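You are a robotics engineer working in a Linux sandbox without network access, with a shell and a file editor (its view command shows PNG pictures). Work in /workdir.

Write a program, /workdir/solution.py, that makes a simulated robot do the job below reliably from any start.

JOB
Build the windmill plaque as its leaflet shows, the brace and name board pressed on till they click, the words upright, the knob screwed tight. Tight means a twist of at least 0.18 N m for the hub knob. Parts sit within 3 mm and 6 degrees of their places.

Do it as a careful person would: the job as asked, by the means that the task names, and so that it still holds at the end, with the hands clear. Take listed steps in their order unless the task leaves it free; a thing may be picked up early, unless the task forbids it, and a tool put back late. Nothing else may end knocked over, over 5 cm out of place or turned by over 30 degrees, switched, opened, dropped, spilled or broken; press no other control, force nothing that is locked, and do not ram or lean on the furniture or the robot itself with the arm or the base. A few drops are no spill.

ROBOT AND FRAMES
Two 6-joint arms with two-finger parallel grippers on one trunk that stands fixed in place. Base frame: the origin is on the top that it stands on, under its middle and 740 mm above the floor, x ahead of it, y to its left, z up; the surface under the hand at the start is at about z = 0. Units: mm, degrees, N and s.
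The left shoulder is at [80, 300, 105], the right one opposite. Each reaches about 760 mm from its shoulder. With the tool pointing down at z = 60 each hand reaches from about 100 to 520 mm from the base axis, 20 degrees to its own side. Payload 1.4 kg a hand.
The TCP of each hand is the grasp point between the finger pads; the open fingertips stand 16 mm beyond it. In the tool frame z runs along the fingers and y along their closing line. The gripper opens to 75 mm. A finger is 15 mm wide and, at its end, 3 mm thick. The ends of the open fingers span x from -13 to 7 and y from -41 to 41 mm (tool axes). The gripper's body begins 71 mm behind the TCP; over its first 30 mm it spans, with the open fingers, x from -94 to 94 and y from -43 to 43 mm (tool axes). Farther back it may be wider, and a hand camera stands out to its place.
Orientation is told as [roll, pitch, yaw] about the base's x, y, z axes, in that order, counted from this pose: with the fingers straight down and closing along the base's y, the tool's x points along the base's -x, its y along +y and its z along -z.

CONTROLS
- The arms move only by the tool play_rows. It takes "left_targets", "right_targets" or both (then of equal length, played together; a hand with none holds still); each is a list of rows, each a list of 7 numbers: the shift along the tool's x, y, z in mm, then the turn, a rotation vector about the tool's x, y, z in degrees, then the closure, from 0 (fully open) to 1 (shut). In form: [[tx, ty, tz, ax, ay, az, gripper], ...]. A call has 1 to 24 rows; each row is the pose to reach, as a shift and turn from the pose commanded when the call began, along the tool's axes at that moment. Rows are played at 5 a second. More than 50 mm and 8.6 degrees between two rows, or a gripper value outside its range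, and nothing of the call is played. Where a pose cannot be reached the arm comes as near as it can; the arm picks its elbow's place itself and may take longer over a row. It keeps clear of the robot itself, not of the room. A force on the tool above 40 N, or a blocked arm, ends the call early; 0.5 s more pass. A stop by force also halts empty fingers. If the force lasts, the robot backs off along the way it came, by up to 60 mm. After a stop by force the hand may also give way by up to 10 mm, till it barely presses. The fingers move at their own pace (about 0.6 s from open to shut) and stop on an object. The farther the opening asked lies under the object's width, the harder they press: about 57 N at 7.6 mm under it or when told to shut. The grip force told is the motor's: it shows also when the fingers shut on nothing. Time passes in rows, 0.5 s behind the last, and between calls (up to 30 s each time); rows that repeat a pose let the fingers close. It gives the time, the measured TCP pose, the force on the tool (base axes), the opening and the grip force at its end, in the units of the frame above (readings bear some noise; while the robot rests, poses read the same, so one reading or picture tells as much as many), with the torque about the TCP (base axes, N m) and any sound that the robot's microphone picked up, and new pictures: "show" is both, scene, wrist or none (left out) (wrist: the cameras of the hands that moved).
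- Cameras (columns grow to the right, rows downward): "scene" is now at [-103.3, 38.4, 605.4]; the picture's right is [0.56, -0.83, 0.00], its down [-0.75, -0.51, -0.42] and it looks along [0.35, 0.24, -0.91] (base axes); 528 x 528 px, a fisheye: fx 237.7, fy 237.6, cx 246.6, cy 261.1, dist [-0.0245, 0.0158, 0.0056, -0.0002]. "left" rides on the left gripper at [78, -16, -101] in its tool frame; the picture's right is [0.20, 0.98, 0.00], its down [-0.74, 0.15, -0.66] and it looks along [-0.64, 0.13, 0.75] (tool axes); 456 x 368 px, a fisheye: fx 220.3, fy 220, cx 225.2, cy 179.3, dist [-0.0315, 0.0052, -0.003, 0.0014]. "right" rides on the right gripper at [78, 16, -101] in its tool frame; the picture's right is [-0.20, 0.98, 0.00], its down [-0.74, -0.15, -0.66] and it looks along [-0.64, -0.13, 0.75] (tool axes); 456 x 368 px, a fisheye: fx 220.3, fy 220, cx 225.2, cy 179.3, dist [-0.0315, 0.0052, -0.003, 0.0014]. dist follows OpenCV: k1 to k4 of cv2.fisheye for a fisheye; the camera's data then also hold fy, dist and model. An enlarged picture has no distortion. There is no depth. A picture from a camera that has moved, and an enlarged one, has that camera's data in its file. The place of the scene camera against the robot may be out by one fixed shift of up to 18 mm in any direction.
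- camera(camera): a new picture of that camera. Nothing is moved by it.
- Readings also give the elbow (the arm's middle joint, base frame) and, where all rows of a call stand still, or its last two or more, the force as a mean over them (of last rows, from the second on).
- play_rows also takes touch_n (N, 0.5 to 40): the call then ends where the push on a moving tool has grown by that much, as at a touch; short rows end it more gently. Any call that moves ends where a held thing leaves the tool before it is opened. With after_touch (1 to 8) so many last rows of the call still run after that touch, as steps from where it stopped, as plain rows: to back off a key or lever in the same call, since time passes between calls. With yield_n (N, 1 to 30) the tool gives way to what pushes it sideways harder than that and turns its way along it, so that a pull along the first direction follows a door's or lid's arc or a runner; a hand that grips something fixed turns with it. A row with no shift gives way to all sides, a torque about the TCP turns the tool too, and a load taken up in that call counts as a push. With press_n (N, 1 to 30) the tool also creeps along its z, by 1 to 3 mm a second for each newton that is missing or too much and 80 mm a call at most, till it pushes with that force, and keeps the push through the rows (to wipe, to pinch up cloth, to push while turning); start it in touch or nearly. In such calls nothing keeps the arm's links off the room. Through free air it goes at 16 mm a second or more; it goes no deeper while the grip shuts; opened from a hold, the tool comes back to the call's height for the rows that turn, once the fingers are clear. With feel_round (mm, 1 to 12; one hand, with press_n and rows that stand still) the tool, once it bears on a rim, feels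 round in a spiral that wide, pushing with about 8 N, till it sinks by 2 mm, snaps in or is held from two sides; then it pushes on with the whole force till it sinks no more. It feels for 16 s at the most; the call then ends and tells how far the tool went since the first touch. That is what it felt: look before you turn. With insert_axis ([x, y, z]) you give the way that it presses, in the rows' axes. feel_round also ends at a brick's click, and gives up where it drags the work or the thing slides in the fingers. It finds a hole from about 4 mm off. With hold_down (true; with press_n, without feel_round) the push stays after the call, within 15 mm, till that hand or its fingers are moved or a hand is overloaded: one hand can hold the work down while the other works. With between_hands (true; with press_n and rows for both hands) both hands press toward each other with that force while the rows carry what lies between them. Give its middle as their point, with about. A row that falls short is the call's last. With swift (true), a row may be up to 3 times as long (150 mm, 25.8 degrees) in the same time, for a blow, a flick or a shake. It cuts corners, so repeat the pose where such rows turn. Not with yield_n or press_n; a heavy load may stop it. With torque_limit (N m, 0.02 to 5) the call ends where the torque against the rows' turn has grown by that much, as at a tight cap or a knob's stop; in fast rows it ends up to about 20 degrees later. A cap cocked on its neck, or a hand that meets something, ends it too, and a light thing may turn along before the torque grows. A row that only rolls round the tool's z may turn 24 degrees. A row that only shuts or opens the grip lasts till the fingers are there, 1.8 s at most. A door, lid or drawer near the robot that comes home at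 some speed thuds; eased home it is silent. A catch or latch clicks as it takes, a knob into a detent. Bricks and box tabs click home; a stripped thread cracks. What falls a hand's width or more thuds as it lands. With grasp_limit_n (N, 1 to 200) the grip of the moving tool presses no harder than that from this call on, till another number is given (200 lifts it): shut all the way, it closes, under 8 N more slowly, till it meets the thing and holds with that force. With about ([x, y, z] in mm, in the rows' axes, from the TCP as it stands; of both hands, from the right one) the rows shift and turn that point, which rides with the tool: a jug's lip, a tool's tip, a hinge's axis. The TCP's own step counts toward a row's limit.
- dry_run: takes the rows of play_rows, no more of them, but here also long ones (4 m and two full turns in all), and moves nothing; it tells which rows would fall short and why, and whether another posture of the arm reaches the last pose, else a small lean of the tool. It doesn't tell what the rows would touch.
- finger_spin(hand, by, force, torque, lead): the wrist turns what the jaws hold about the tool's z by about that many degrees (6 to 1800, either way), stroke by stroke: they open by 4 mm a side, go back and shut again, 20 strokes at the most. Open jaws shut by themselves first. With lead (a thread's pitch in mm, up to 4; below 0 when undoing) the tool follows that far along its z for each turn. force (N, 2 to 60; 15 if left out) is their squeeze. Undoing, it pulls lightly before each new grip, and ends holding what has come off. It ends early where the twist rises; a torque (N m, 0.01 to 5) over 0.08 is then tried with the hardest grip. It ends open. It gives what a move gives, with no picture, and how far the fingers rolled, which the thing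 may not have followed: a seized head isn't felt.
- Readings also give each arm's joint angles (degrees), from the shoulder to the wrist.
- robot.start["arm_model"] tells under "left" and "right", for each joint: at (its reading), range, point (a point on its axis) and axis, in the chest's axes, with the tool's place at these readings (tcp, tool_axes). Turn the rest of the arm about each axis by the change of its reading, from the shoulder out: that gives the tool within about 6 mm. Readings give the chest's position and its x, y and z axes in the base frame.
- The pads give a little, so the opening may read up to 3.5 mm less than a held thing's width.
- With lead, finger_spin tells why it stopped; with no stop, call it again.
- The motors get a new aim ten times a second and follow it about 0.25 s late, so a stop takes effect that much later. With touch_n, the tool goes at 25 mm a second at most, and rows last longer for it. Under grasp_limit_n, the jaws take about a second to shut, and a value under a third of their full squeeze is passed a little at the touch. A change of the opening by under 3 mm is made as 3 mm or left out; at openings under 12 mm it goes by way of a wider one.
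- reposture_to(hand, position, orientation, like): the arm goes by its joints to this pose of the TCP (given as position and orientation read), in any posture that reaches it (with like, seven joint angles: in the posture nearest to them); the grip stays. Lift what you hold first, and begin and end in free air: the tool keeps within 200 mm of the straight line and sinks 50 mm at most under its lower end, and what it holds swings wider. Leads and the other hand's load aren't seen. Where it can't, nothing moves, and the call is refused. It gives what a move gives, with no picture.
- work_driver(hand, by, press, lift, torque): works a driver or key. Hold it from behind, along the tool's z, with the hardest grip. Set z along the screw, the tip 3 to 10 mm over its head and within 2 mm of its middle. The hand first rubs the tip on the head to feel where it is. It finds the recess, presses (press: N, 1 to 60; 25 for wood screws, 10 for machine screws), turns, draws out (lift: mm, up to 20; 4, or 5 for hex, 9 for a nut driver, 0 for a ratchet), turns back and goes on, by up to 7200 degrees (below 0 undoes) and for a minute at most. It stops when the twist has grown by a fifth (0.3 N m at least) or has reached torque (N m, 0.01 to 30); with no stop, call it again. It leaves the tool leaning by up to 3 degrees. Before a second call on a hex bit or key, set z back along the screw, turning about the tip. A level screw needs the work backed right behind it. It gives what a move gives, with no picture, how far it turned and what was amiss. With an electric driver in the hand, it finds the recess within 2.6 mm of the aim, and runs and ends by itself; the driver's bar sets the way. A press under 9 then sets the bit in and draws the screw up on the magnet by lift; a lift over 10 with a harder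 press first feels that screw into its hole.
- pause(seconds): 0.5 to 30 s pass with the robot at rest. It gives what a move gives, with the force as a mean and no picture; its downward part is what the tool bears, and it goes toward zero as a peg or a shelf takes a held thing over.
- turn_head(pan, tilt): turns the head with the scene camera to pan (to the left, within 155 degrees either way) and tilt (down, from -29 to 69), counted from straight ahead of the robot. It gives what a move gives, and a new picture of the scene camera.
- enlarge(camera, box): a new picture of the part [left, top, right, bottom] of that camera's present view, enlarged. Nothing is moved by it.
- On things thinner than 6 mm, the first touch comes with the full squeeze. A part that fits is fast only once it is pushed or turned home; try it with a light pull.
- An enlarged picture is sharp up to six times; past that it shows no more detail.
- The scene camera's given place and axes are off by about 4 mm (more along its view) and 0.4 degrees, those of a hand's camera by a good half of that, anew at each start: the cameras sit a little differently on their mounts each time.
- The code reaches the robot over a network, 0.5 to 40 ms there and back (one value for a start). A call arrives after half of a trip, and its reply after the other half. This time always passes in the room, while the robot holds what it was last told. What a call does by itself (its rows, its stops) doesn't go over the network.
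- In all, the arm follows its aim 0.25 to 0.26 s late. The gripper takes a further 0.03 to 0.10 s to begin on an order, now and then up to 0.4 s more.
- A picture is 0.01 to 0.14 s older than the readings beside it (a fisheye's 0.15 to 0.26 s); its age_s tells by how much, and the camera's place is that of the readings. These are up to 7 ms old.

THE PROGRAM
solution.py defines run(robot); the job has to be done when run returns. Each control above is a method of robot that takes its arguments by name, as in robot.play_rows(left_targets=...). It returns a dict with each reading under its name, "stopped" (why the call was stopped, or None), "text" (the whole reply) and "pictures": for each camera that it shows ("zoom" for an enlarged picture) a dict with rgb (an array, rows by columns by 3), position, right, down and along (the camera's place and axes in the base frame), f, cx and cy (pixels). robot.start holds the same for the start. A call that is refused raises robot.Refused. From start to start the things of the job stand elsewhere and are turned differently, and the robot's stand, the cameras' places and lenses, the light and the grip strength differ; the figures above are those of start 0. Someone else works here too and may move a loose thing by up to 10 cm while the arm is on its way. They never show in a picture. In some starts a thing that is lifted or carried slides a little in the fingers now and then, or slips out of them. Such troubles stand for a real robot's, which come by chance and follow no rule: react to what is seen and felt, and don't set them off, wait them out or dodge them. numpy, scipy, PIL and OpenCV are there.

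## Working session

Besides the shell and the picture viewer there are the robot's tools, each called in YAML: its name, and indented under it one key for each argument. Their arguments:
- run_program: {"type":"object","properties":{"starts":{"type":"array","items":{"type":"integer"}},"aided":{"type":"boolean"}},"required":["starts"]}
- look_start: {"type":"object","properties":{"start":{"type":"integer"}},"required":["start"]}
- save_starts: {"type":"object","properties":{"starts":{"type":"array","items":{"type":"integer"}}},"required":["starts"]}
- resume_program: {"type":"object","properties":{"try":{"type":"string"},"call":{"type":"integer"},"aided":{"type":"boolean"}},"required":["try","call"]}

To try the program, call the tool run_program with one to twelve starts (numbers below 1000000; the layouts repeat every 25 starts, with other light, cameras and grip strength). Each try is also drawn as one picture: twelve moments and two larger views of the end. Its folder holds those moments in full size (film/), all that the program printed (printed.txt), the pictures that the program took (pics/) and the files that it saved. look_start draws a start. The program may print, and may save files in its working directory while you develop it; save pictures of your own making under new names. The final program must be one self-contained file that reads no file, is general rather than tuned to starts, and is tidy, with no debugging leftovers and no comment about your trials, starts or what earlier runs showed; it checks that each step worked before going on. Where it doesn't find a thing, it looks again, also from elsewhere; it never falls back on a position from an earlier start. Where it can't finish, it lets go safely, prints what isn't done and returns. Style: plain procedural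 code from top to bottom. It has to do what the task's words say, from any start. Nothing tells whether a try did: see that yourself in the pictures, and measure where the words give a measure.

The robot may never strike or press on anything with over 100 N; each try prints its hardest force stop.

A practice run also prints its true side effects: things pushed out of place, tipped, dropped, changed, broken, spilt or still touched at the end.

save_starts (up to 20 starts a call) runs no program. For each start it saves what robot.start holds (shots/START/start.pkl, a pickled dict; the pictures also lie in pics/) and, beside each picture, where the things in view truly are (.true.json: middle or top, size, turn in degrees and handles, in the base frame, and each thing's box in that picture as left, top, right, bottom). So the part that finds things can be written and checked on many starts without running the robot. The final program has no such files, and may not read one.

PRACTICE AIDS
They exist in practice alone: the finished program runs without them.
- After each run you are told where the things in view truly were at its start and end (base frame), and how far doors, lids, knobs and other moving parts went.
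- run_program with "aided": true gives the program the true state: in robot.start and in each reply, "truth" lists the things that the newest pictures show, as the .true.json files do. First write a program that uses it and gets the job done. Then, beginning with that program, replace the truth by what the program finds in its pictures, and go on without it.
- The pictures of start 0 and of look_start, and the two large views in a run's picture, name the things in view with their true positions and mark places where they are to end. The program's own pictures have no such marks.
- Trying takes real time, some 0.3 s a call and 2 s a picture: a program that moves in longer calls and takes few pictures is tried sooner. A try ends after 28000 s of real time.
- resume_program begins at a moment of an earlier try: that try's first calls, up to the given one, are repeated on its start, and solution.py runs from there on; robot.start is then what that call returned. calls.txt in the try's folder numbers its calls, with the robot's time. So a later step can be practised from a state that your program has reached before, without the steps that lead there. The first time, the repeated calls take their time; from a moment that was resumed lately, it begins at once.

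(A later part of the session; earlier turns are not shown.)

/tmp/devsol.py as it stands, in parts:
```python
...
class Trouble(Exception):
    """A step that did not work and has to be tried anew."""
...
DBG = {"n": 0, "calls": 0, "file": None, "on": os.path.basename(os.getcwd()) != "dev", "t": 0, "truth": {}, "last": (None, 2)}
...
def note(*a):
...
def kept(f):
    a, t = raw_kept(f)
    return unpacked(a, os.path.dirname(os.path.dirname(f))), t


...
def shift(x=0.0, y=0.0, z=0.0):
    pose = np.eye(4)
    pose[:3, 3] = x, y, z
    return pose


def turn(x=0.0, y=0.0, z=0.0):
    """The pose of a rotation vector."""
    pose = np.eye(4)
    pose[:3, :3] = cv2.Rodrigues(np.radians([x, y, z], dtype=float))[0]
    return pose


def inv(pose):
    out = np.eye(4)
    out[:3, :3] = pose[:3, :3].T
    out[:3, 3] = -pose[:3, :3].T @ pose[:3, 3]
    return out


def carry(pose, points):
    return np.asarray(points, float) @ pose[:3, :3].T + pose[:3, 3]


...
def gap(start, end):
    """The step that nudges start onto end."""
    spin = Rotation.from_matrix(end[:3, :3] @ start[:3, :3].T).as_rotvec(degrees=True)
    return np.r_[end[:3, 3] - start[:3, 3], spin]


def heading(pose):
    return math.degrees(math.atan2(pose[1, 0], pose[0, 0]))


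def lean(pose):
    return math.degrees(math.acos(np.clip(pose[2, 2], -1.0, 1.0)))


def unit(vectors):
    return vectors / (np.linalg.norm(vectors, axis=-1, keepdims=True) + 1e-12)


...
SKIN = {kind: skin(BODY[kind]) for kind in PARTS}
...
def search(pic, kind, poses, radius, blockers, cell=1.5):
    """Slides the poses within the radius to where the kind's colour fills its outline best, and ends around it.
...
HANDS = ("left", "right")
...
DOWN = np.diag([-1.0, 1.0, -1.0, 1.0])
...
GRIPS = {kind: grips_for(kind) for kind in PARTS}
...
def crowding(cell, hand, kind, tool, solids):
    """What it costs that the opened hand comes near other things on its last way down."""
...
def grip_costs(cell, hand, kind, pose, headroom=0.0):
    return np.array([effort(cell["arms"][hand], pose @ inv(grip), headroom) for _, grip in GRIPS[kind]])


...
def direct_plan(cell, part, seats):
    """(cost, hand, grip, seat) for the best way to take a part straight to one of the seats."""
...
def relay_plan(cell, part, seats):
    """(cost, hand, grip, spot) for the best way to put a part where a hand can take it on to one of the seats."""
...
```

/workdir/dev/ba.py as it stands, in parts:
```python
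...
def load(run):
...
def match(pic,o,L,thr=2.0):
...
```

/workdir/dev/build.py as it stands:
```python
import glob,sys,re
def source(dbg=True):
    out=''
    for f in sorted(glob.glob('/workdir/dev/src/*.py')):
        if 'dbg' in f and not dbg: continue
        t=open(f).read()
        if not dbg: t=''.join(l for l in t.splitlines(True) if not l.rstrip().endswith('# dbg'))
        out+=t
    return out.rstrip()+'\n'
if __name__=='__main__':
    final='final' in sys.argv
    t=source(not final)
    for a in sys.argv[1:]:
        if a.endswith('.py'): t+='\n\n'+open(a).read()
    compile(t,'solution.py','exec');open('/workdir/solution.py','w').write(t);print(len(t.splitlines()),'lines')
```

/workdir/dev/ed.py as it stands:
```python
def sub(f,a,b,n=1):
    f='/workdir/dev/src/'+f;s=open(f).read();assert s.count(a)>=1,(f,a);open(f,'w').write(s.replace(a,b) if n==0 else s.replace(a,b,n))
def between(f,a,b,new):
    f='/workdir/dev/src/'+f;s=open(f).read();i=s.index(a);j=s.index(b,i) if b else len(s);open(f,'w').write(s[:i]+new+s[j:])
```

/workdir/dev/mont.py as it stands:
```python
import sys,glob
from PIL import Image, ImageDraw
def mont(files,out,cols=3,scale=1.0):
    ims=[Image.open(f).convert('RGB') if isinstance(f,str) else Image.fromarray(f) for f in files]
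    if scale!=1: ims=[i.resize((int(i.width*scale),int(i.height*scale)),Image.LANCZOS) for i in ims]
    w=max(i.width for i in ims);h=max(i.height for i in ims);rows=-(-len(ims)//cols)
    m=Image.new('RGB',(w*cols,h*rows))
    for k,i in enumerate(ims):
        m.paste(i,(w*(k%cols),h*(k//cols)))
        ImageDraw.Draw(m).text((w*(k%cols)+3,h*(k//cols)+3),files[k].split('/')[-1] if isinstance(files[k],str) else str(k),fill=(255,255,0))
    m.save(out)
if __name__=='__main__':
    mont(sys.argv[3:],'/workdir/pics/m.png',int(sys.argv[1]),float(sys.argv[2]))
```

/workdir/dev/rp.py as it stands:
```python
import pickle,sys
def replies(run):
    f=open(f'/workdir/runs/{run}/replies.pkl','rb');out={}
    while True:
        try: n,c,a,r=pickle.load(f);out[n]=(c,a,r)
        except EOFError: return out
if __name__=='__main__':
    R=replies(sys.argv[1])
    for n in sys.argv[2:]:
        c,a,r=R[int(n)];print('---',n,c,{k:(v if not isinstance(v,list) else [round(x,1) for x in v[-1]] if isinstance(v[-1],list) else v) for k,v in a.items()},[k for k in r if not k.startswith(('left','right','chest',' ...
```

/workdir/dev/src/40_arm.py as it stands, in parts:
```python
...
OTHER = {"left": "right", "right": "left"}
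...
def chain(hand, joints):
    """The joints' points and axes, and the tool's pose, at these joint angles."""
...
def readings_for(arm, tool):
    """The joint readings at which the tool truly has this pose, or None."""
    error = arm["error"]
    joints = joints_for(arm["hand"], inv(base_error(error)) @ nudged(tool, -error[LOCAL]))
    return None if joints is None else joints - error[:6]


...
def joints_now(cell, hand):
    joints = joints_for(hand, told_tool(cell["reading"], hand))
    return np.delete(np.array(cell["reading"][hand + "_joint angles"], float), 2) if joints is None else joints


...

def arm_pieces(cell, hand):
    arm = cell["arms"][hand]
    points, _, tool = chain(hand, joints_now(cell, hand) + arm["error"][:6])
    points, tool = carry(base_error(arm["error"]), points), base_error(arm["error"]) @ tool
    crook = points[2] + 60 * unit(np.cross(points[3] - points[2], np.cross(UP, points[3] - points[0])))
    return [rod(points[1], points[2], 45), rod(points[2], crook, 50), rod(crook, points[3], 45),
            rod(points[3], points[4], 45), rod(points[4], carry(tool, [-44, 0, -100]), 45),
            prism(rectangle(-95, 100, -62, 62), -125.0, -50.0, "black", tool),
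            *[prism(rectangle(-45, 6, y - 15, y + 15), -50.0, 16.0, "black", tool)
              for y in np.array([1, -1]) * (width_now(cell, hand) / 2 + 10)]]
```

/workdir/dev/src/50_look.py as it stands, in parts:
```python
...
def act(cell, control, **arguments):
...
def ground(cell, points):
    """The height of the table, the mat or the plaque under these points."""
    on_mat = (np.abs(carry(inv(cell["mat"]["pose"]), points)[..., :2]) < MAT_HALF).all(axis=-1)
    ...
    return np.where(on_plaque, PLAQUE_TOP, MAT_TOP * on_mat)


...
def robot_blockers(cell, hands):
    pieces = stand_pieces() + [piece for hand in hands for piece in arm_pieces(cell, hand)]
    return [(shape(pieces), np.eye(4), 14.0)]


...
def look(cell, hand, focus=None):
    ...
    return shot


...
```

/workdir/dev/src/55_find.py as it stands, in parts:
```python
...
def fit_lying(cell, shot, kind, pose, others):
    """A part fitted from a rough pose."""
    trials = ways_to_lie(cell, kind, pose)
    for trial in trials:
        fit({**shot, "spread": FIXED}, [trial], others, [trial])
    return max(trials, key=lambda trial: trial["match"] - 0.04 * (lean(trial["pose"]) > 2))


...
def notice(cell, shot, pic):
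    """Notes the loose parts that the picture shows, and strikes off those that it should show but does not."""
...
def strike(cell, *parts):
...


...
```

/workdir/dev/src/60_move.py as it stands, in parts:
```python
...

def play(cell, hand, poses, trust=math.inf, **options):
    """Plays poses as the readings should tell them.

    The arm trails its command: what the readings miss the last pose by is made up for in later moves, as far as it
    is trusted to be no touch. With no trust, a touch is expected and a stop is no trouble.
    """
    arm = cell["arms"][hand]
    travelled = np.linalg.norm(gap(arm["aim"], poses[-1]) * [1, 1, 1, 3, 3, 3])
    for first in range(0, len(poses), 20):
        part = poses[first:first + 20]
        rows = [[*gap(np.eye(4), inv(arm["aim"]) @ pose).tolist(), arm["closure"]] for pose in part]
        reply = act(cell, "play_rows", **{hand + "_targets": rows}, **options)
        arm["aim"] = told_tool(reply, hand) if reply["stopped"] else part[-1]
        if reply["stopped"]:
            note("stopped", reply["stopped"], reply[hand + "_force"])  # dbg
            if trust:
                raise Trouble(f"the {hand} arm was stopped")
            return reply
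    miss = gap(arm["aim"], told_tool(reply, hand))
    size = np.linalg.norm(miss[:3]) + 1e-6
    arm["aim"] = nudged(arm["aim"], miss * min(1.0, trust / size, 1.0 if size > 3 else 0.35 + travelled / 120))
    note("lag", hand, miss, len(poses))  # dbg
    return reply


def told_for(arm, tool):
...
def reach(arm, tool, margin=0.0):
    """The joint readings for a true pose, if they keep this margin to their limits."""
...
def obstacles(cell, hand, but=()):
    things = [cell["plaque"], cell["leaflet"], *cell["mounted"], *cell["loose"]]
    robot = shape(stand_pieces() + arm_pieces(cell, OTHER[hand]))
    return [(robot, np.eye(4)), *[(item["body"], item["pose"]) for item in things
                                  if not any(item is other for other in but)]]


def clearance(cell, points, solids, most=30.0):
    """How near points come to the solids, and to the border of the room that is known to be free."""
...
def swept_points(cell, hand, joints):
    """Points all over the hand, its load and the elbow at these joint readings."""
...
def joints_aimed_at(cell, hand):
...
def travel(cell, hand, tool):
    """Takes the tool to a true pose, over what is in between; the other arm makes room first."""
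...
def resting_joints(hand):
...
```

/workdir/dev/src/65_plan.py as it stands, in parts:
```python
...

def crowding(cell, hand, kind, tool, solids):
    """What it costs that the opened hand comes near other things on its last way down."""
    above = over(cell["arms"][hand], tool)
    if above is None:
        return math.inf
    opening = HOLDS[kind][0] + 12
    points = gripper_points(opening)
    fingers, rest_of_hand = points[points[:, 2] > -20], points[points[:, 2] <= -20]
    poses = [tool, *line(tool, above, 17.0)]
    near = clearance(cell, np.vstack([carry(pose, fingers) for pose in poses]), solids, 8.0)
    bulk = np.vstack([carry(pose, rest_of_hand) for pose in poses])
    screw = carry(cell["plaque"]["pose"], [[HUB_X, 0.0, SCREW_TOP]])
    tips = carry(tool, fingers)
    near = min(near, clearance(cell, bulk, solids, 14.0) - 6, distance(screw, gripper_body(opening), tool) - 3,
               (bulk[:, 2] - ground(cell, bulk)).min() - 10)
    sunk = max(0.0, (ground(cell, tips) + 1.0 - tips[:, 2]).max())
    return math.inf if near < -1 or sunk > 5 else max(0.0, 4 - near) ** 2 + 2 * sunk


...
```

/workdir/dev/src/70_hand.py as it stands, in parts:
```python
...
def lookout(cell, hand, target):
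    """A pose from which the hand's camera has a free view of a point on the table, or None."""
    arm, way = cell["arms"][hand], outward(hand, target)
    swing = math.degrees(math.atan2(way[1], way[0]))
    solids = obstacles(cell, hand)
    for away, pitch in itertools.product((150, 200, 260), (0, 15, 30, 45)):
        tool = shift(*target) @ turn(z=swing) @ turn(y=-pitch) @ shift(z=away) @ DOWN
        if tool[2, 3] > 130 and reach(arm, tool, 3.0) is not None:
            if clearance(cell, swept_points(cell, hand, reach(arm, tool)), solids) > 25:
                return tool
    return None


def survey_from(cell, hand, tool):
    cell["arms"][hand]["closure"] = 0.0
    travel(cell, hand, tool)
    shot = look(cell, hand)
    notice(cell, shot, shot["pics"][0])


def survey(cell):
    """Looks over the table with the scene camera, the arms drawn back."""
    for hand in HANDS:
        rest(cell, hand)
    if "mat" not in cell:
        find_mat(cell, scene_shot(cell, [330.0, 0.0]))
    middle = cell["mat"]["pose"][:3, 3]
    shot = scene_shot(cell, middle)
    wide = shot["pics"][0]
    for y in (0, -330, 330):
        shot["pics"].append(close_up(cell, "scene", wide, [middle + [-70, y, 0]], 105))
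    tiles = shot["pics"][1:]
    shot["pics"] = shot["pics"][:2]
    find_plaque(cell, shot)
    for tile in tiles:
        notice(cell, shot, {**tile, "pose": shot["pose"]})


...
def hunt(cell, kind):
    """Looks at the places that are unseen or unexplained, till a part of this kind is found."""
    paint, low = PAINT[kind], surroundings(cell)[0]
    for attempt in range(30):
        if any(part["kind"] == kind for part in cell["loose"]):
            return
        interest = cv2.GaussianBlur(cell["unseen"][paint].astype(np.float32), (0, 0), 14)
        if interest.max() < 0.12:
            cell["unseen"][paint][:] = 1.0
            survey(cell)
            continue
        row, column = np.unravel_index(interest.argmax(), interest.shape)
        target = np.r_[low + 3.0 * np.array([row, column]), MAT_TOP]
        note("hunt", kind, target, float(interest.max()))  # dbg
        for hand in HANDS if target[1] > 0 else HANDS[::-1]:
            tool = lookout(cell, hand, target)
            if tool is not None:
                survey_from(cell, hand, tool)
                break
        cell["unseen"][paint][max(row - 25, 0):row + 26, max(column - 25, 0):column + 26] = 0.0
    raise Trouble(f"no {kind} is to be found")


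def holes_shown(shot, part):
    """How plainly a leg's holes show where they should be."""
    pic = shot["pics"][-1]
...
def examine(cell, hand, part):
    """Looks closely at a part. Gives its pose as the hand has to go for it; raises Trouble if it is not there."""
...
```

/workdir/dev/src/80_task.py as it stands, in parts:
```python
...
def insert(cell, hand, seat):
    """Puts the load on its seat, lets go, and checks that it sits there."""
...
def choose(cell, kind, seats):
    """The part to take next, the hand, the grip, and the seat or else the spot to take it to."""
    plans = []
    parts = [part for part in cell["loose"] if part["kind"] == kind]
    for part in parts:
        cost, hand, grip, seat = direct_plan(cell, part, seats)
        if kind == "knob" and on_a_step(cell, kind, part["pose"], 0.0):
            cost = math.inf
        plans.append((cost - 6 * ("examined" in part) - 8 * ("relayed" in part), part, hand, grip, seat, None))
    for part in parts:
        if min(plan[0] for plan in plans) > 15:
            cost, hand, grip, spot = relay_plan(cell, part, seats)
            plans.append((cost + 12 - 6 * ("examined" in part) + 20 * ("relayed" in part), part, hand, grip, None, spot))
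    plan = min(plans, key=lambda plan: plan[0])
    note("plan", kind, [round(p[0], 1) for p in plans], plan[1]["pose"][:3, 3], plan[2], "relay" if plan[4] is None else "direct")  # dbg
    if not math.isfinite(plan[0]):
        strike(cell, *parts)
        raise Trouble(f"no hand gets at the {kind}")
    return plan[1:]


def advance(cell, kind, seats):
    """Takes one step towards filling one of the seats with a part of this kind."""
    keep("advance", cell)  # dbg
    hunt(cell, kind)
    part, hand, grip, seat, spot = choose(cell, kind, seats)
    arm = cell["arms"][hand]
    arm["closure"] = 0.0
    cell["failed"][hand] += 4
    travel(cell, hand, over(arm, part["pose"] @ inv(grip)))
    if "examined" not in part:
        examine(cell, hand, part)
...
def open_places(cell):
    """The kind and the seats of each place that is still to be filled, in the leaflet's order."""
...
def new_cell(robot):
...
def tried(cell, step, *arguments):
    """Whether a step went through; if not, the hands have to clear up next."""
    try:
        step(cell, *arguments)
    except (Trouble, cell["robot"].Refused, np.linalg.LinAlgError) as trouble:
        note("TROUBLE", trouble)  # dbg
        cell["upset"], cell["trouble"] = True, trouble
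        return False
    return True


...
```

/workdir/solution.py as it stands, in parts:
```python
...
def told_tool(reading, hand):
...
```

```bash
. /workdir/dev/rc; python3 - <<'E'
from ed import *
sub('80_task.py','= True, trouble','= True, str(trouble)')
open('/workdir/dev/src/99_dbg.py','w').write('''

plain_run = run


def run(robot):
    try:
        plain_run(robot)
    except Exception:
        import traceback
        note("CRASH", traceback.format_exc()[-900:].replace("\\n", " | "))
        print("CRASH")
''')
E
./lg 019_start1 15 30; for s in 2 5 7; do echo == $s; ./lg 019_start$s 0 1000 'TROUBLE|plan|try|stirred|verify'|cut -c1-130; done
```

```text
[15] fingers right 0.81 [1.46 -1.89 -3.3 -0.18 0.03 0.26]
[16] plan leg [4.9] [422.83 167.28 8.99] left direct
[20] gone leg [422.83 167.28 8.99]
[20] examined leg [423.51 168.42 9.01] -0.42 0.01 265 0.43 [0.04 0. 0.01 -0. 0.01 -0. ]
[20] TROUBLE the leg is not where it was seen
== 2
[18] plan leg [14.8, 7.5] [436.4 33.66 8.99] right direct
[21] plan leg [14.8, 1.5] [436.54 33.88 9. ] right direct
[41] try [0. 0.] [0.88 0.03]
[44] stirred [-0.06 -0.41 15.03] [-0.6, 0.0, 1.0]
[55] verify leg 135 0.94 [0.68 -0.48 0.2 -0.35 -0.23 -0.43]
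[55] plan leg [15.6, 18.4] [435.58 79.49 8.97] right direct
[58] plan leg [9.6] [435.91 79.71 9. ] right direct
[77] try [0. 0.] [0.28 -0.22]
[80] stirred [-0.07 -0.82 14.92] [1.4, 1.6, 0.9]
[91] verify leg 151 0.95 [0.19 0.03 0.19 -0.11 -0.24 0.06]
[91] plan brace [3.7] [311.03 72.2 8.98] right direct
[94] plan brace [-2.8] [310.58 72.28 8.98] right direct
[114] try [0. 0.] [0.26 -0.78]
[117] stirred [-1.27 0.8 3.33] [2.7, 2.4, 1.1]
[129] verify brace 217 0.89 [-0.28 0.19 0.3 -0.48 -0.66 0.02]
[129] plan name board [25.5, 16.7] [212.11 199.8 9. ] left relay
[133] plan name board [18.2, 12.8] [211.91 199.96 8.99] left relay
[151] plan name board [-4.4] [280. 30. 9.] left direct
[154] plan name board [-10.4] [280.8 29.54 8.98] left direct
[171] try [0. 0.] [-0.54 -0.11]
[174] stirred [0.7 -0.66 3.85] [-1.6, 4.4, -1.0]
[185] verify name board 265 0.92 [0.15 -0.44 -0.03 -0.23 0.2 -0.14]
[185] plan wheel [17.7, inf] [471.87 259.82 9.03] left direct
[188] plan wheel [5.2] [472.09 260.55 9.12] left direct
[212] try [0. 0.] [-0.15 0.45]
[215] stirred [2.03 -1.52 14.53] [-6.5, 8.0, -1.3]
[220] try [0.5 -1. ] [0.59 -1.58]
[223] stirred [-1.26 0.77 11.32] [1.6, -2.7, 0.5]
[234] verify wheel 1098 0.80 [0.09 0.6 0.91 -0.13 -0.06 0.06]
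[234] plan red sail [inf, 24.4] [215.76 -331.39 9. ] right relay
[239] plan red sail [4.2, -2.3] [216.06 -331.57 9.01] right direct
[256] try [0. 0.] [-0.47 -0.1 ]
[259] stirred [0.32 0.68 4.31] [-1.9, -1.6, -1.4]
[269] verify red sail 279 0.93 [1.19 0.35 0.02 0.24 0.52 -0.34]
[269] plan red sail [4.7] [202.26 -451.41 9. ] right direct
[272] plan red sail [4.8, -1.3] [202.31 -451.61 9.06] right direct
[290] try [0. 0.] [0.64 -0.54]
[293] stirred [0.01 0.71 4.46] [0.8, 0.7, 0.6]
[303] verify red sail 278 0.92 [-0.75 0.18 0.02 -0.19 0.17 -1.23]
[303] plan red sail [6.2] [329.13 -523.78 9. ] right direct
[306] plan red sail [0.3] [329.44 -523.86 8.99] right direct
[326] try [0. 0.] [-0.74 0.42]
[329] stirred [-0.25 0.42 4.91] [2.8, 2.2, 0.3]
[339] verify red sail 239 0.95 [0.5 -0.25 -0.14 -0.34 -0.29 -1.38]
[341] plan red sail [26.6, 19.3] [403.73 -322.11 9. ] right relay
[344] plan red sail [20.4, 13.3] [403.76 -321.96 8.96] right relay
[363] plan red sail [-4.6] [220. 60. 9.] right direct
[366] plan red sail [-10.6] [219.78 59.41 8.96] right direct
[383] try [0. 0.] [-0.09 0.39]
[386] stirred [0.28 -0.09 3.84] [-2.3, -0.9, -3.2]
[396] verify red sail 209 0.92 [-0.76 -0.22 -0.12 -0.2 -0.16 -0.6 ]
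[396] plan silver sail [2.9, 2.9, 3.2] [490.22 -320.36 8.96] right direct
[399] TROUBLE the silver sail is not where it was seen
== 5
[18] plan leg [6.8, 6.9] [430.42 68.87 8.98] left direct
[22] plan leg [6.4, 0.3] [429.26 69.24 9.01] left direct
[39] try [0. 0.] [-0. 0.11]
[42] stirred [-1.27 -0.69 13.16] [1.9, -3.5, 0.1]
[53] verify leg 153 0.87 [0.29 0.18 0.04 0.4 0.32 0.26]
[53] plan leg [27.4, 22.3] [429.76 23.24 8.99] left relay
[56] plan leg [21.4, 27.5] [429.48 23.36 8.99] left direct
[76] try [0. 0.] [-0.32 1.02]
[79] stirred [-0.42 -0.18 14.76] [-2.6, 3.3, -1.2]
[90] verify leg 268 0.89 [0.25 0.26 0.03 -0.34 0.4 0.01]
[90] plan brace [3.5] [304.33 62.36 8.97] left direct
[93] plan brace [-2.5] [304.08 62.45 8.97] left direct
[113] try [0. 0.] [0.72 -0.01]
[116] stirred [1.14 -1.12 6.18] [-1.2, 4.4, 0.8]
[122] try [-0.5 0.5] [-0. 0.48]
[125] stirred [1.09 -1.34 2.87] [2.2, -5.4, 0.9]
[140] verify brace 191 0.84 [0.39 -0.41 0.01 0.03 -0.43 0.01]
[140] plan name board [4.6] [288.63 207.85 9. ] left direct
[144] plan name board [-2.1] [288.3 207.98 9. ] left direct
[162] try [0. 0.] [0.34 -0.14]
[165] stirred [-0.31 -0.43 3.16] [1.1, -3.1, -0.1]
[177] verify name board 262 0.92 [0.15 -0.53 -0.24 -0.19 0.22 -0. ]
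[177] plan wheel [17.8, 22.9] [419.64 275.05 9.08] left direct
[180] plan wheel [5.7] [419.16 275.44 9.1 ] left direct
[205] try [0. 0.] [0.26 -0.04]
[208] stirred [-0.36 -0.39 13.75] [-0.3, 0.8, 0.4]
[213] try [-1. 1.] [-1.31 1.35]
[216] stirred [0.92 -0.09 12.22] [-2.4, 3.6, -2.0]
[227] verify wheel 1088 0.77 [-0.43 0.76 0.82 -0.13 -0.02 -0.23]
[227] plan red sail [inf, 18.9] [393.39 -332.34 9. ] right relay
[232] plan red sail [inf, -4.0] [393.28 -332.09 8.97] right direct
[251] try [0. 0.] [0.2 -0.42]
[254] stirred [0.14 0.23 5.56] [-1.5, -1.3, -1.3]
[264] verify red sail 240 0.98 [-1.04 -0.84 0.31 -0.39 -0.18 -1.14]
[264] plan red sail [inf, inf] [171.81 -350.24 -0.02] None relay
[264] TROUBLE no hand gets at the red sail
== 7
[16] plan leg [5.0] [424.51 184.89 8.99] left direct
[20] plan leg [5.1, -1.0] [424.29 184.66 8.99] left direct
[40] try [0. 0.] [0.41 0.84]
[43] stirred [-0.02 0.16 14.58] [0.0, -0.8, 0.9]
[54] verify leg 175 0.88 [0.28 0.45 0.11 1.09 0.17 0.41]
[54] plan leg [5.7] [417.52 138.18 9. ] left direct
[57] plan leg [-0.3] [424.55 138.76 8.99] left direct
[75] try [0. 0.] [0.01 -0.3 ]
[78] stirred [0.91 -0.07 15.71] [0.6, 0.6, 0.5]
[89] verify leg 168 0.88 [0.49 -0.44 0.09 1. 0.76 -0.25]
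[89] plan brace [1.3] [299.29 177.58 8.98] left direct
[92] plan brace [-4.7] [299.15 177.61 8.96] left direct
[112] try [0. 0.] [0.55 0.16]
[115] stirred [-0.13 -1.23 3.37] [-0.3, 0.9, 0.1]
[128] verify brace 209 0.89 [0.23 -0.3 0.08 0.37 -0.6 0.03]
[128] plan name board [inf, 19.9] [237.15 356.02 9. ] left relay
[131] plan name board [inf, 13.9] [238.09 356.2 8.98] left relay
[150] plan name board [-6.3] [250. 180. 9.] left direct
[154] plan name board [-12.3] [253.11 182.32 8.96] left direct
[175] try [0. 0.] [-0.05 -0.73]
[178] stirred [2.04 -0.38 6.89] [1.3, -3.9, 9.9]
[184] try [0. 1.] [0.16 0.66]
[187] stirred [0.18 -1.11 2.04] [-0.3, -2.3, -1.4]
[199] verify name board 270 0.93 [0.14 -0.2 0.12 -0.01 -0.07 0.21]
[199] plan wheel [10.3] [501.84 341.02 9. ] left direct
[202] plan wheel [4.3] [501.88 341.45 9.13] left direct
[229] try [0. 0.] [-0.4 0.08]
[232] stirred [1.79 -1.81 15.4 ] [-0.1, 0.6, 5.7]
[238] try [1.5 -0.5] [1.62 -0.74]
[241] stirred [1.38 -1.27 15.11] [-2.5, 4.1, 5.2]
[248] try [-1.5 0.5] [-1.45 0.43]
[251] stirred [1.01 0.9 11.25] [-0.2, -0.6, 0.5]
[262] verify wheel 1083 0.75 [-0.44 -0.1 0.78 -0.04 -0.14 -0.37]
[262] plan red sail [14.0, inf] [158.76 -194.21 7.38] left direct
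[265] plan red sail [5.3, 8.0] [389.1 -216.43 8.99] right direct
[270] plan red sail [-1.3, -1.3] [159.97 -194.75 6.01] right direct
[278] TROUBLE the right arm does not get there
```

```bash
. /workdir/dev/rc; cat > p1.py <<'E'
from env import *
run,call=sys.argv[1],int(sys.argv[2])
(cell,),_=kept(sorted(glob.glob(f'../runs/{run}/keep/{call:04d}_*advance*'))[0])
DBG['say']=True
for p in cell['loose']: print(p['kind'],p['pose'][:3,3],round(heading(p['pose'])),round(lean(p['pose'])),'examined' in p,round(p['merit']))
places=open_places(cell);kind=places[0][0];seats=[s for k,ss in places if k==kind for s in ss]
for part in cell['loose']:
    if part['kind']!=kind: continue
    for hand in HANDS:
        c=grip_costs(cell,hand,kind,part['pose']);solids=obstacles(cell,hand,[part])
        print(part['pose'][:3,3],hand,'reach',np.isfinite(c).sum(),'of',len(c),[(i,round(c[i],1),round(crowding(cell,hand,kind,part['pose']@inv(GRIPS[kind][i][1]),solids),1)) for i in np.argsort(c)[:10] if np.isfinite(c[i])])
    t=time.time();print('direct',direct_plan(cell,part,seats)[:2],time.time()-t);t=time.time();print('relay',relay_plan(cell,part,seats)[:2],time.time()-t)
E
python3 p1.py 019_start5 264 | sed 's/np.float64//g;s/np.int64//g'; ./lg 019_start7 262 280 'plan|examined|lag|stopped|TROUBLE|camera'
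```

```text
silver sail [ 307.47 -332.26    8.98] -89 0 False 2438
silver sail [ 411.65 -499.16    8.98] 139 0 False 1982
cover [196.79  82.78   8.99] 0 0 False 2550
knob [217.13 197.9    8.99] 0 0 False 856
red sail [ 171.81 -350.24   -0.02] -94 0 False 2403
silver sail [ 479.78 -331.2     8.97] -85 0 False 2073
[ 171.81 -350.24   -0.02] left reach 0 of 36 []
[ 171.81 -350.24   -0.02] right reach 28 of 36 [((34), (0.4), inf), ((10), (0.5), inf), ((28), (0.6), inf), ((35), (0.6), inf), ((7), (0.7), inf), ((18), (0.7), inf), ((29), (0.7), inf), ((22), (0.8), inf), ((5), (0.8), inf), ((3), (0.9), inf)]
direct (inf, None) 0.25409531593322754
relay (inf, None) 0.14007353782653809
[262] camera left [0.42 0.68 -0.56 0.1 0.18 0.06] plaque 268 0.93
[262] plan red sail [14.0, inf] [158.76 -194.21 7.38] left direct
[263] lag left [1.34 -1.01 0.7 -0.32 0.32 0.1 ] 13
[265] camera left [-0.28 1.04 -1.31 0.56 0.14 -0.24] plaque 74 0.80
[265] examined red sail [159.97 -194.75 6.01] -36.78 9.27 227 0.81 [0.06 -0.03 -0.07 -0. -0.01 0. ]
[265] plan red sail [5.3, 8.0] [389.1 -216.43 8.99] right direct
[267] lag left [1.07 0.52 -0.2 0.23 -0.46 0.3 ] 30
[268] lag right [-0.07 2.04 2.32 0.07 -0.3 -0.49] 16
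[270] camera right [2.63 4.14 8.9 0.19 -0.39 -0.29] plaque 104 0.77
[270] examined red sail [388.73 -216.83 9.01] -94.85 0.01 283 0.90 [0.06 -0.06 -0.05 0.02 0.01 0. ]
[270] plan red sail [-1.3, -1.3] [159.97 -194.75 6.01] right direct
[271] lag right [0.41 -2.13 0.42 0.28 0.19 -0.52] 15
[272] lag right [-1.9 -2.74 25.3 0.25 0.25 -0.52] 3
[274] camera right [1.76 -5.31 0.27 -0.89 0.16 -0.11] plaque 105 0.81
[274] examined red sail [159.03 -195.28 6.52] -36.61 8.70 300 0.81 [-0.04 0. -0.1 0.01 -0.02 -0. ]
[275] lag right [-0.3 -10.37 33.17 -0.65 -0.05 0.23] 6
[276] lag right [-0.4 -9.97 32.87 -0.79 -0.06 0.22] 2
[277] lag right [-0.5 -9.37 32.57 -0.79 -0.06 0.22] 2
[278] lag right [-0.5 -8.77 31.67 -0.65 -0.05 0.23] 2
[278] TROUBLE the right arm does not get there
[279] lag right [-0.29 -8.66 30.7 -0.41 -0.1 0.23] 3
[280] lag right [-2. -7.97 31.58 -0.08 0.07 0.19] 9
```

```bash
. /workdir/dev/rc; python3 rp.py 019_start7 272 275 | grep -v '^left'; python3 - <<'E'
from rp import *
import glob,re,collections
C=collections.Counter()
for d in sorted(glob.glob('/workdir/runs/01[0-9]_*')):
    try: R=replies(d.split('/')[-1])
    except Exception: continue
    for n,(c,a,r) in R.items():
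        for l in r['text'].splitlines():
            if not re.match(r'(left|right)_|chest|head|t:',l): C[re.sub(r'-?[\d.]+','#',l)[:200]]+=1
for k,v in C.most_common(25): print(v,k)
E
```

```text
--- 272 play_rows {'right_targets': [-1.6, -0.1, 25.6, -0.0, 0.3, -0.6, 0.0]} ['stopped', 'text', 't']
t: 375.1
right_position: [128.8, -182.1, 74.0]
right_orientation: [-7.2, 2.9, 140.3]
right_force: [0.9, 1.0, 2.4]
right_wrist_torque: [0.01, 0.0, -0.02]
right_width: 74.9
right_grasp_force: 0.1
right_joint angles: [83.5, -32.4, 0.0, 140.1, 67.8, 96.3, -57.3]
right_elbow: [46.0, -421.1, 327.8]
right hand out of reach, approached as far as the arm can: row 1 (row 1: the arm would meet the robot's body; short by 13.0 mm and 0.0 degrees)
right joints allow a turn about the tool's z of: [0.0, -20.0]
--- 275 play_rows {'right_targets': [-7.4, -4.1, 34.3, 0.0, -0.3, -0.6, 0.7]} ['stopped', 'text', 't']
t: 376.8
right_position: [129.5, -182.4, 73.3]
right_orientation: [-6.7, 3.1, 141.2]
right_force: [0.2, -1.3, 0.4]
right_wrist_torque: [-0.01, 0.01, 0.0]
right_width: 24.0
right_grasp_force: 0.0
right_joint angles: [83.2, -32.0, 0.0, 140.2, 67.8, 96.2, -58.3]
right_elbow: [45.9, -418.8, 328.9]
right hand out of reach, approached as far as the arm can: row 1 (row 1: the arm would meet the robot's body; short by 7.0 mm and 0.0 degrees)
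right joints allow a turn about the tool's z of: [40.0, -40.0]
1265 right joints allow a turn about the tool's z of: [#, #]
816 left joints allow a turn about the tool's z of: [#, #]
582 taken
565 # times; it has an f, cx and cy of its own
12 heard: snap
2 left hand out of reach, approached as far as the arm can: row # (row #: the arm would meet the robot's body; short by # mm and # degrees)
2 right hand out of reach, approached as far as the arm can: row # (row #: the arm would meet the robot's body; short by # mm and # degrees)
```

```bash
. /workdir/dev/rc; python3 - <<'E'
from rp import *
import glob
for d in sorted(glob.glob('/workdir/runs/01[0-9]_*')):
    try: R=replies(d.split('/')[-1])
    except Exception: continue
    for n,(c,a,r) in R.items():
        if 'body' in r['text']:
            h='left' if 'left_targets' in a else 'right'
            print(d[-11:],n,h,r[h+'_position'],r[h+'_orientation'],r[h+'_joint angles'],r['text'].splitlines()[-2][-70:])
E
cat > x/probe.py <<'E'
def run(robot):
    cell = new_cell(robot)
    hand = "right"
    out = []
    for z in (25, 70):
      for yaw in range(-60, 181, 30):
        for y in (-260, -220, -180, -140, -100, -60, -20):
            poses = [shift(x, y, z) @ turn(z=yaw) @ DOWN for x in range(240, 0, -10)]
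            rows = [[*gap(np.eye(4), inv(cell["arms"][hand]["aim"]) @ p).tolist(), 0.0] for p in poses]
            try: text = robot.dry_run(right_targets=rows)["text"]
            except robot.Refused as e: text = "REFUSED " + str(e)
            out.append((z, yaw, y, text))
    pickle.dump(out, open("probe.pkl", "wb"))
E
cd ..; python3 dev/build.py dev/x/probe.py
```

```text
/012_start1 625 left [151.9, 149.1, 61.7] [27.2, 21.0, -146.6] [101.6, -28.5, 0.0, 150.6, 51.2, 123.3, -52.2] chest axes: [[1.0, 0.0, 0.0], [0.0, 1.0, 0.0], [0.0, 0.0, 1.0]]
/012_start1 628 left [152.1, 151.1, 60.1] [26.7, 21.7, -146.7] [101.8, -27.9, 0.0, 150.8, 51.3, 123.5, -51.9] chest axes: [[1.0, 0.0, 0.0], [0.0, 1.0, 0.0], [0.0, 0.0, 1.0]]
/019_start7 272 right [128.8, -182.1, 74.0] [-7.2, 2.9, 140.3] [83.5, -32.4, 0.0, 140.1, 67.8, 96.3, -57.3] chest axes: [[1.0, 0.0, 0.0], [0.0, 1.0, 0.0], [0.0, 0.0, 1.0]]
/019_start7 275 right [129.5, -182.4, 73.3] [-6.7, 3.1, 141.2] [83.2, -32.0, 0.0, 140.2, 67.8, 96.2, -58.3] chest axes: [[1.0, 0.0, 0.0], [0.0, 1.0, 0.0], [0.0, 0.0, 1.0]]
2121 lines
```

resume_program:
  try: "019_start7"
  call: 0

```text
refused: call: 1 to 280 in that try
```

resume_program:
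  try: "019_start7"
  call: 1

```text
start 7: the program crashed; ended at 2 s after 0 calls; force stops 0; side effects: none; picture: runs/020_start7/film.png
truly, at the start (base frame, mm): pallet plaque middle [340.0, -20.0, 52.0], turned -90.0 degrees; tower leg middle [430.0, 181.0, 15.0], turned -1.0 degrees; tower leg middle [430.0, 135.0, 15.0], turned 1.0 degrees; slotted wheel middle [509.0, 337.0, 17.0], turned 97.0 degrees; red windmill sail middle [162.0, -197.0, 16.0], turned -37.0 degrees; silver windmill sail middle [479.0, -220.0, 19.0], turned -85.0 degrees; red windmill sail middle [182.0, -346.0, 19.0], turned -93.0 degrees; silver windmill sail middle [307.0, -220.0, 19.0], turned -89.0 degrees; red windmill sail middle [307.0, -350.0, 19.0], turned -91.0 degrees; silver windmill sail middle [393.0, -350.0, 19.0], turned -93.0 degrees; red windmill sail middle [393.0, -220.0, 19.0], turned -95.0 degrees; silver windmill sail middle [513.0, -372.0, 19.0], turned 65.0 degrees; white hub cover middle [60.0, 114.0, 6.0], turned 3.0 degrees; tower brace middle [305.0, 175.0, 15.0], turned -86.0 degrees; red name board middle [245.0, 353.0, 15.0], turned 173.0 degrees; hub knob middle [133.0, 127.0, 15.0], turned 55.0 degrees
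truly, at the end (base frame, mm): pallet plaque middle [340.0, -20.0, 52.0], turned -90.0 degrees; tower leg middle [430.0, 181.0, 15.0], turned -1.0 degrees; tower leg middle [430.0, 135.0, 15.0], turned 1.0 degrees; slotted wheel middle [509.0, 337.0, 17.0], turned 97.0 degrees; red windmill sail middle [162.0, -197.0, 16.0], turned -37.0 degrees; silver windmill sail middle [479.0, -220.0, 19.0], turned -85.0 degrees; red windmill sail middle [182.0, -346.0, 19.0], turned -93.0 degrees; silver windmill sail middle [307.0, -220.0, 19.0], turned -89.0 degrees; red windmill sail middle [307.0, -350.0, 19.0], turned -91.0 degrees; silver windmill sail middle [393.0, -350.0, 19.0], turned -93.0 degrees; red windmill sail middle [393.0, -220.0, 19.0], turned -95.0 degrees; silver windmill sail middle [513.0, -372.0, 19.0], turned 65.0 degrees; white hub cover middle [60.0, 114.0, 6.0], turned 3.0 degrees; tower brace middle [305.0, 175.0, 15.0], turned -86.0 degrees; red name board middle [245.0, 353.0, 15.0], turned 173.0 degrees; hub knob middle [133.0, 127.0, 15.0], turned 55.0 degrees
Traceback (most recent call last):
  File "solution.py", line 2110, in run
    cell = new_cell(robot)
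  File "solution.py", line 2043, in new_cell
    camera = picture(robot.start["pictures"][hand], cell["gains"][hand])["pose"]
                     ~~~~~~~~~~~~~~~~~~~~~~~^^^^^^
KeyError: 'left'
```

```bash
. /workdir/dev/rc; python3 - <<'E'
s=open('build.py').read()
s=s.replace("""def source(dbg=True):""","""def source(dbg=True,extra=''):""").replace("""        t=open(f).read()
""","""        t=open(f).read()
        if '99_dbg' in f: t='\\n\\n'+extra+t
""").replace("""    t=source(not final)
    for a in sys.argv[1:]:
        if a.endswith('.py'): t+='\\n\\n'+open(a).read()
""","""    t=source(not final,''.join(open(a).read() for a in sys.argv[1:] if a.endswith('.py')))
""")
open('build.py','w').write(s)
s=open('x/probe.py').read().replace("    cell = new_cell(robot)\n","    here = told_tool(robot.start, 'right')\n").replace('cell["arms"][hand]["aim"]','here')
open('x/probe.py','w').write(s)
E
cd ..; python3 dev/build.py dev/x/probe.py; tail -32 solution.py | head -22; head -3 runs/019_start7/calls.txt
```

```text
2121 lines
    if open_places(cell):
        print(f"Not mounted: {', '.join(kind for kind, _ in open_places(cell))} ({cell['trouble']}).")
    for hand in HANDS:
        if not any(tried(cell, clear_hand, hand) for _ in range(3)):
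            print(f"The {hand} hand is not drawn back ({cell['trouble']}).")


def run(robot):
    here = told_tool(robot.start, 'right')
    hand = "right"
    out = []
    for z in (25, 70):
      for yaw in range(-60, 181, 30):
        for y in (-260, -220, -180, -140, -100, -60, -20):
            poses = [shift(x, y, z) @ turn(z=yaw) @ DOWN for x in range(240, 0, -10)]
            rows = [[*gap(np.eye(4), inv(here) @ p).tolist(), 0.0] for p in poses]
            try: text = robot.dry_run(right_targets=rows)["text"]
            except robot.Refused as e: text = "REFUSED " + str(e)
            out.append((z, yaw, y, text))
    pickle.dump(out, open("probe.pkl", "wb"))


1 2.2 s play_rows
2 4.3 s play_rows
3 5.5 s turn_head
```

resume_program:
  try: "019_start7"
  call: 1

```text
start 7: the program ran to its end; ended at 4 s after 126 calls; force stops 0; side effects: none; picture: runs/021_start7/film.png
truly, at the start (base frame, mm): pallet plaque middle [340.0, -20.0, 52.0], turned -90.0 degrees; tower leg middle [430.0, 181.0, 15.0], turned -1.0 degrees; tower leg middle [430.0, 135.0, 15.0], turned 1.0 degrees; slotted wheel middle [509.0, 337.0, 17.0], turned 97.0 degrees; red windmill sail middle [162.0, -197.0, 16.0], turned -37.0 degrees; silver windmill sail middle [479.0, -220.0, 19.0], turned -85.0 degrees; red windmill sail middle [182.0, -346.0, 19.0], turned -93.0 degrees; silver windmill sail middle [307.0, -220.0, 19.0], turned -89.0 degrees; red windmill sail middle [307.0, -350.0, 19.0], turned -91.0 degrees; silver windmill sail middle [393.0, -350.0, 19.0], turned -93.0 degrees; red windmill sail middle [393.0, -220.0, 19.0], turned -95.0 degrees; silver windmill sail middle [513.0, -372.0, 19.0], turned 65.0 degrees; white hub cover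 middle [60.0, 114.0, 6.0], turned 3.0 degrees; tower brace middle [305.0, 175.0, 15.0], turned -86.0 degrees; red name board middle [245.0, 353.0, 15.0], turned 173.0 degrees; hub knob middle [133.0, 127.0, 15.0], turned 55.0 degrees
truly, at the end (base frame, mm): pallet plaque middle [340.0, -20.0, 52.0], turned -90.0 degrees; tower leg middle [430.0, 181.0, 15.0], turned -1.0 degrees; tower leg middle [430.0, 135.0, 15.0], turned 1.0 degrees; slotted wheel middle [509.0, 337.0, 17.0], turned 97.0 degrees; red windmill sail middle [162.0, -197.0, 16.0], turned -37.0 degrees; silver windmill sail middle [479.0, -220.0, 19.0], turned -85.0 degrees; red windmill sail middle [182.0, -346.0, 19.0], turned -93.0 degrees; silver windmill sail middle [307.0, -220.0, 19.0], turned -89.0 degrees; red windmill sail middle [307.0, -350.0, 19.0], turned -91.0 degrees; silver windmill sail middle [393.0, -350.0, 19.0], turned -93.0 degrees; red windmill sail middle [393.0, -220.0, 19.0], turned -95.0 degrees; silver windmill sail middle [513.0, -372.0, 19.0], turned 65.0 degrees; white hub cover middle [60.0, 114.0, 6.0], turned 3.0 degrees; tower brace middle [305.0, 175.0, 15.0], turned -86.0 degrees; red name board middle [245.0, 353.0, 15.0], turned 173.0 degrees; hub knob middle [133.0, 127.0, 15.0], turned 55.0 degrees
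```

```bash
. /workdir/dev/rc; python3 - <<'E'
import pickle
o=pickle.load(open('../runs/021_start7/probe.pkl','rb'))
for i in (0,3,17,30,44): print(o[i][:3],o[i][3][:700],'\n')
E
```

```text
(25, -60, -260) right hand would fall short: row 7, 8, 9, 10, 11, 12, 13, 14, 15, 16, 17, 18, 19, 20, 21, 22, 23, 24 (row 7: the arm would meet the robot's body; short by 5.0 mm and 0.0 degrees; no clear posture reaches the last pose from here) 

(25, -60, -140) right hand would fall short: row 14, 15, 16, 17, 18, 19, 20, 21, 22, 23, 24 (row 14: the arm would meet the robot's body; short by 12.0 mm and 0.0 degrees; no clear posture reaches the last pose from here) 

(25, 0, -140) right hand would fall short: row 17, 18, 19, 20, 21, 22, 23, 24 (row 17: the arm would meet the robot's body; short by 12.0 mm and 0.0 degrees; no clear posture reaches the last pose from here; it does with the tool turned by [-15.0, 0.0, 0.0] degrees about the base axes) 

(25, 60, -180) right hand would fall short: row 9, 10, 11, 12, 13, 14, 15, 16, 17, 18, 19, 20, 21, 22, 23, 24 (row 9: the arm would meet the robot's body; short by 12.0 mm and 0.0 degrees; no clear posture reaches the last pose from here) 

(25, 120, -180) right hand would fall short: row 11, 12, 13, 14, 15, 16, 17, 18, 19, 20, 21, 22, 23, 24 (row 11: the arm would meet the robot's body; short by 6.0 mm and 0.0 degrees; no clear posture reaches the last pose from here; it does with the tool turned by [-8.0, -29.0, 0.0] degrees about the base axes) 
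```

```bash
. /workdir/dev/rc; cat > q1.py <<'E'
from env import *
import re
o=pickle.load(open('../runs/021_start7/probe.pkl','rb'))
T={}
for z,yaw,y,t in o:
    m=re.search(r"\(row (\d+): ([^;]*); short by ([\d.]+)",t)
    T[z,yaw,y]=(240-10*(int(m[1])-1),m[2],float(m[3])) if m else (0,'',0)
for z in (25,70):
    print('z',z,'  y:',(-260,-220,-180,-140,-100,-60,-20))
    for yaw in range(-60,181,30):
        print('%4d'%yaw,' '.join('%4d%s'%(T[z,yaw,y][0],'B' if 'body' in T[z,yaw,y][1] else T[z,yaw,y][1][:1] or '-') for y in (-260,-220,-180,-140,-100,-60,-20)))
print({v[1] for v in T.values()})
E
python3 q1.py
```

```text
z 25   y: (-260, -220, -180, -140, -100, -60, -20)
 -60  180B  160B  140B  110B  130j  150j  180j
 -30  150B  150B  130B   90B   20j   80B   50B
   0  170B  120B  110B   80B   10B   50B  100B
  30  210B  190B   80B   50B   20B   70B   70B
  60  170B  190B  160B   20B   50B   80B   90B
  90  170B  150B  140B   90B   90B   90B  100B
 120  180B  160B  140B   40B   70B  120B  120B
 150  240j  180B  150B   90B   80B  110B  130B
 180  240j  240j  240j  240j  240j  240j  240j
z 70   y: (-260, -220, -180, -140, -100, -60, -20)
 -60  170B  150B  130B  110j  130j  150j  180j
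 -30  150B  150B  120B   20j   20j   70B   40B
   0  130B  120B  100B    0-    0-   30B   80B
  30  190B  100B   80B    0-    0-   50B   50B
  60  160B  160B   60B    0-   20B   50B   70B
  90  170B  140B  110B   10B   60B   70B   80B
 120  170B  150B  120B   20B   30B  100B   90B
 150  240j  170B  120B    0-   60B   70B  100B
 180  240j  240j  240j  240j  240j  240j  240j
{'', 'joint 6 at its end (1 is at the shoulder)', "the arm would meet the robot's body"}
```

```bash
. /workdir/dev/rc; cat > /tmp/e.py <<'E'
import sys; sys.path.insert(0,'/workdir/dev')
from ed import *
sub('40_arm.py','''def arm_pieces(cell, hand):
    arm = cell["arms"][hand]
    points, _, tool = chain(hand, joints_now(cell, hand) + arm["error"][:6])''','''def arm_pieces(cell, hand, joints):
    arm = cell["arms"][hand]
    points, _, tool = chain(hand, joints + arm["error"][:6])''')
sub('50_look.py','for piece in arm_pieces(cell, hand)]','for piece in arm_pieces(cell, hand, joints_now(cell, hand))]')
sub('60_move.py','arm_pieces(cell, OTHER[hand]))','arm_pieces(cell, OTHER[hand], resting_joints(OTHER[hand])))')
sub('60_move.py','''        rows = [[*gap(np.eye(4), inv(arm["aim"]) @ pose).tolist(), arm["closure"]] for pose in part]
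        reply = act(cell, "play_rows", **{hand + "_targets": rows}, **options)''','''        reply = act(cell, "play_rows", **rows_for(arm, part), **options)''')
sub('60_move.py','''def play(cell''','''def rows_for(arm, poses):
    rows = [[*gap(np.eye(4), inv(arm["aim"]) @ pose).tolist(), arm["closure"]] for pose in poses]
    return {arm["hand"] + "_targets": rows}


def play(cell''')
sub('65_plan.py','''def crowding(''','''def permitted(cell, hand, tool):
    """Whether the robot lets the tool go to a pose; it keeps well clear of its own body."""
    if tool[0, 3] > 270:
        return True
    arm, other = cell["arms"][hand], cell["arms"][OTHER[hand]]
    told = told_for(arm, tool)
    between = np.linspace(joints_aimed_at(cell, hand), readings_for(arm, tool), 5)[1:]
    poses = [shift(z=50) @ chain(hand, joints)[2] for joints in between] + [shift(-4, 0, -3) @ told]
    aside = [chain(OTHER[hand], resting_joints(OTHER[hand]))[2]] * len(poses)
    text = act(cell, "dry_run", **rows_for(arm, poses), **rows_for(other, aside))["text"]
    note("dry", hand, tool[:3, 3], text[:150])  # dbg
    return not any(hand in line and "body" in line and f" {len(poses)} (" in line for line in text.splitlines())


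def crowding(''')
sub('65_plan.py','''    return math.inf if near < -1 or sunk > 5 else max(0.0, 4 - near) ** 2 + 2 * sunk''','''    if near < -1 or sunk > 5 or not permitted(cell, hand, tool):
        return math.inf
    return max(0.0, 4 - near) ** 2 + 2 * sunk''')
sub('55_find.py','''    return max(trials, key=lambda trial: trial["match"] - 0.04 * (lean(trial["pose"]) > 2))''','''        points = carry(trial["pose"], SKIN[kind])
        trial["sunk"] = (ground(cell, points - 4 * unit(points - points.mean(axis=0))) - points[:, 2]).max() > 4
    return max(trials, key=lambda trial: trial["match"] - 0.04 * (lean(trial["pose"]) > 2) - 0.3 * trial["sunk"])''')
between('70_hand.py','def survey_from','def survey(','''def go_and_see(cell, target):
    """Takes the nearer hand that can to where it sees a point on the table; gives that hand, or None."""
    for hand in HANDS if target[1] > 0 else HANDS[::-1]:
        tool = lookout(cell, hand, target)
        if tool is not None:
            cell["arms"][hand]["closure"] = 0.0
            travel(cell, hand, tool)
            return hand
    return None


''')
sub('70_hand.py','''        for hand in HANDS if target[1] > 0 else HANDS[::-1]:
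            tool = lookout(cell, hand, target)
            if tool is not None:
                survey_from(cell, hand, tool)
                break
        cell["unseen"][paint][max(row - 25, 0):row + 26, max(column - 25, 0):column + 26] = 0.0
''','''        cell["unseen"][paint][max(row - 25, 0):row + 26, max(column - 25, 0):column + 26] = 0.0
        if hand := go_and_see(cell, target):
            shot = look(cell, hand)
            notice(cell, shot, shot["pics"][0])
            cell["unseen"][paint][max(row - 25, 0):row + 26, max(column - 25, 0):column + 26] = 0.0
''')
sub('70_hand.py','''            if clearance(cell, swept_points(cell, hand, reach(arm, tool)), solids) > 25:''','''            if clearance(cell, swept_points(cell, hand, reach(arm, tool)), solids) > 25 and permitted(cell, hand, tool):''')
sub('80_task.py','''    if not math.isfinite(plan[0]):
        strike(cell, *parts)
        raise Trouble(f"no hand gets at the {kind}")
    return plan[1:]
''','''    return plan[1:]


def reconsider(cell, kind):
    """Where no hand seems to get at any part of a kind: looks at them closely, and then for others."""
    parts = [part for part in cell["loose"] if part["kind"] == kind]
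    for part in parts:
        if "examined" not in part and (hand := go_and_see(cell, part["pose"][:3, 3])):
            examine(cell, hand, part)
            return
    strike(cell, *parts)
    raise Trouble(f"no hand gets at the {kind}")
''')
sub('80_task.py','''    arm = cell["arms"][hand]
    arm["closure"] = 0.0
    cell["failed"]''','''    if hand is None:
        reconsider(cell, kind)
        return
    arm = cell["arms"][hand]
    arm["closure"] = 0.0
    cell["failed"]''')
sub('80_task.py','''            cost = math.inf
        plans''','''            cost, hand = math.inf, None
        plans''')
E
python3 /tmp/e.py; grep -n "survey_from" src/*; cd ..; python3 dev/build.py
```

```text
2144 lines
```

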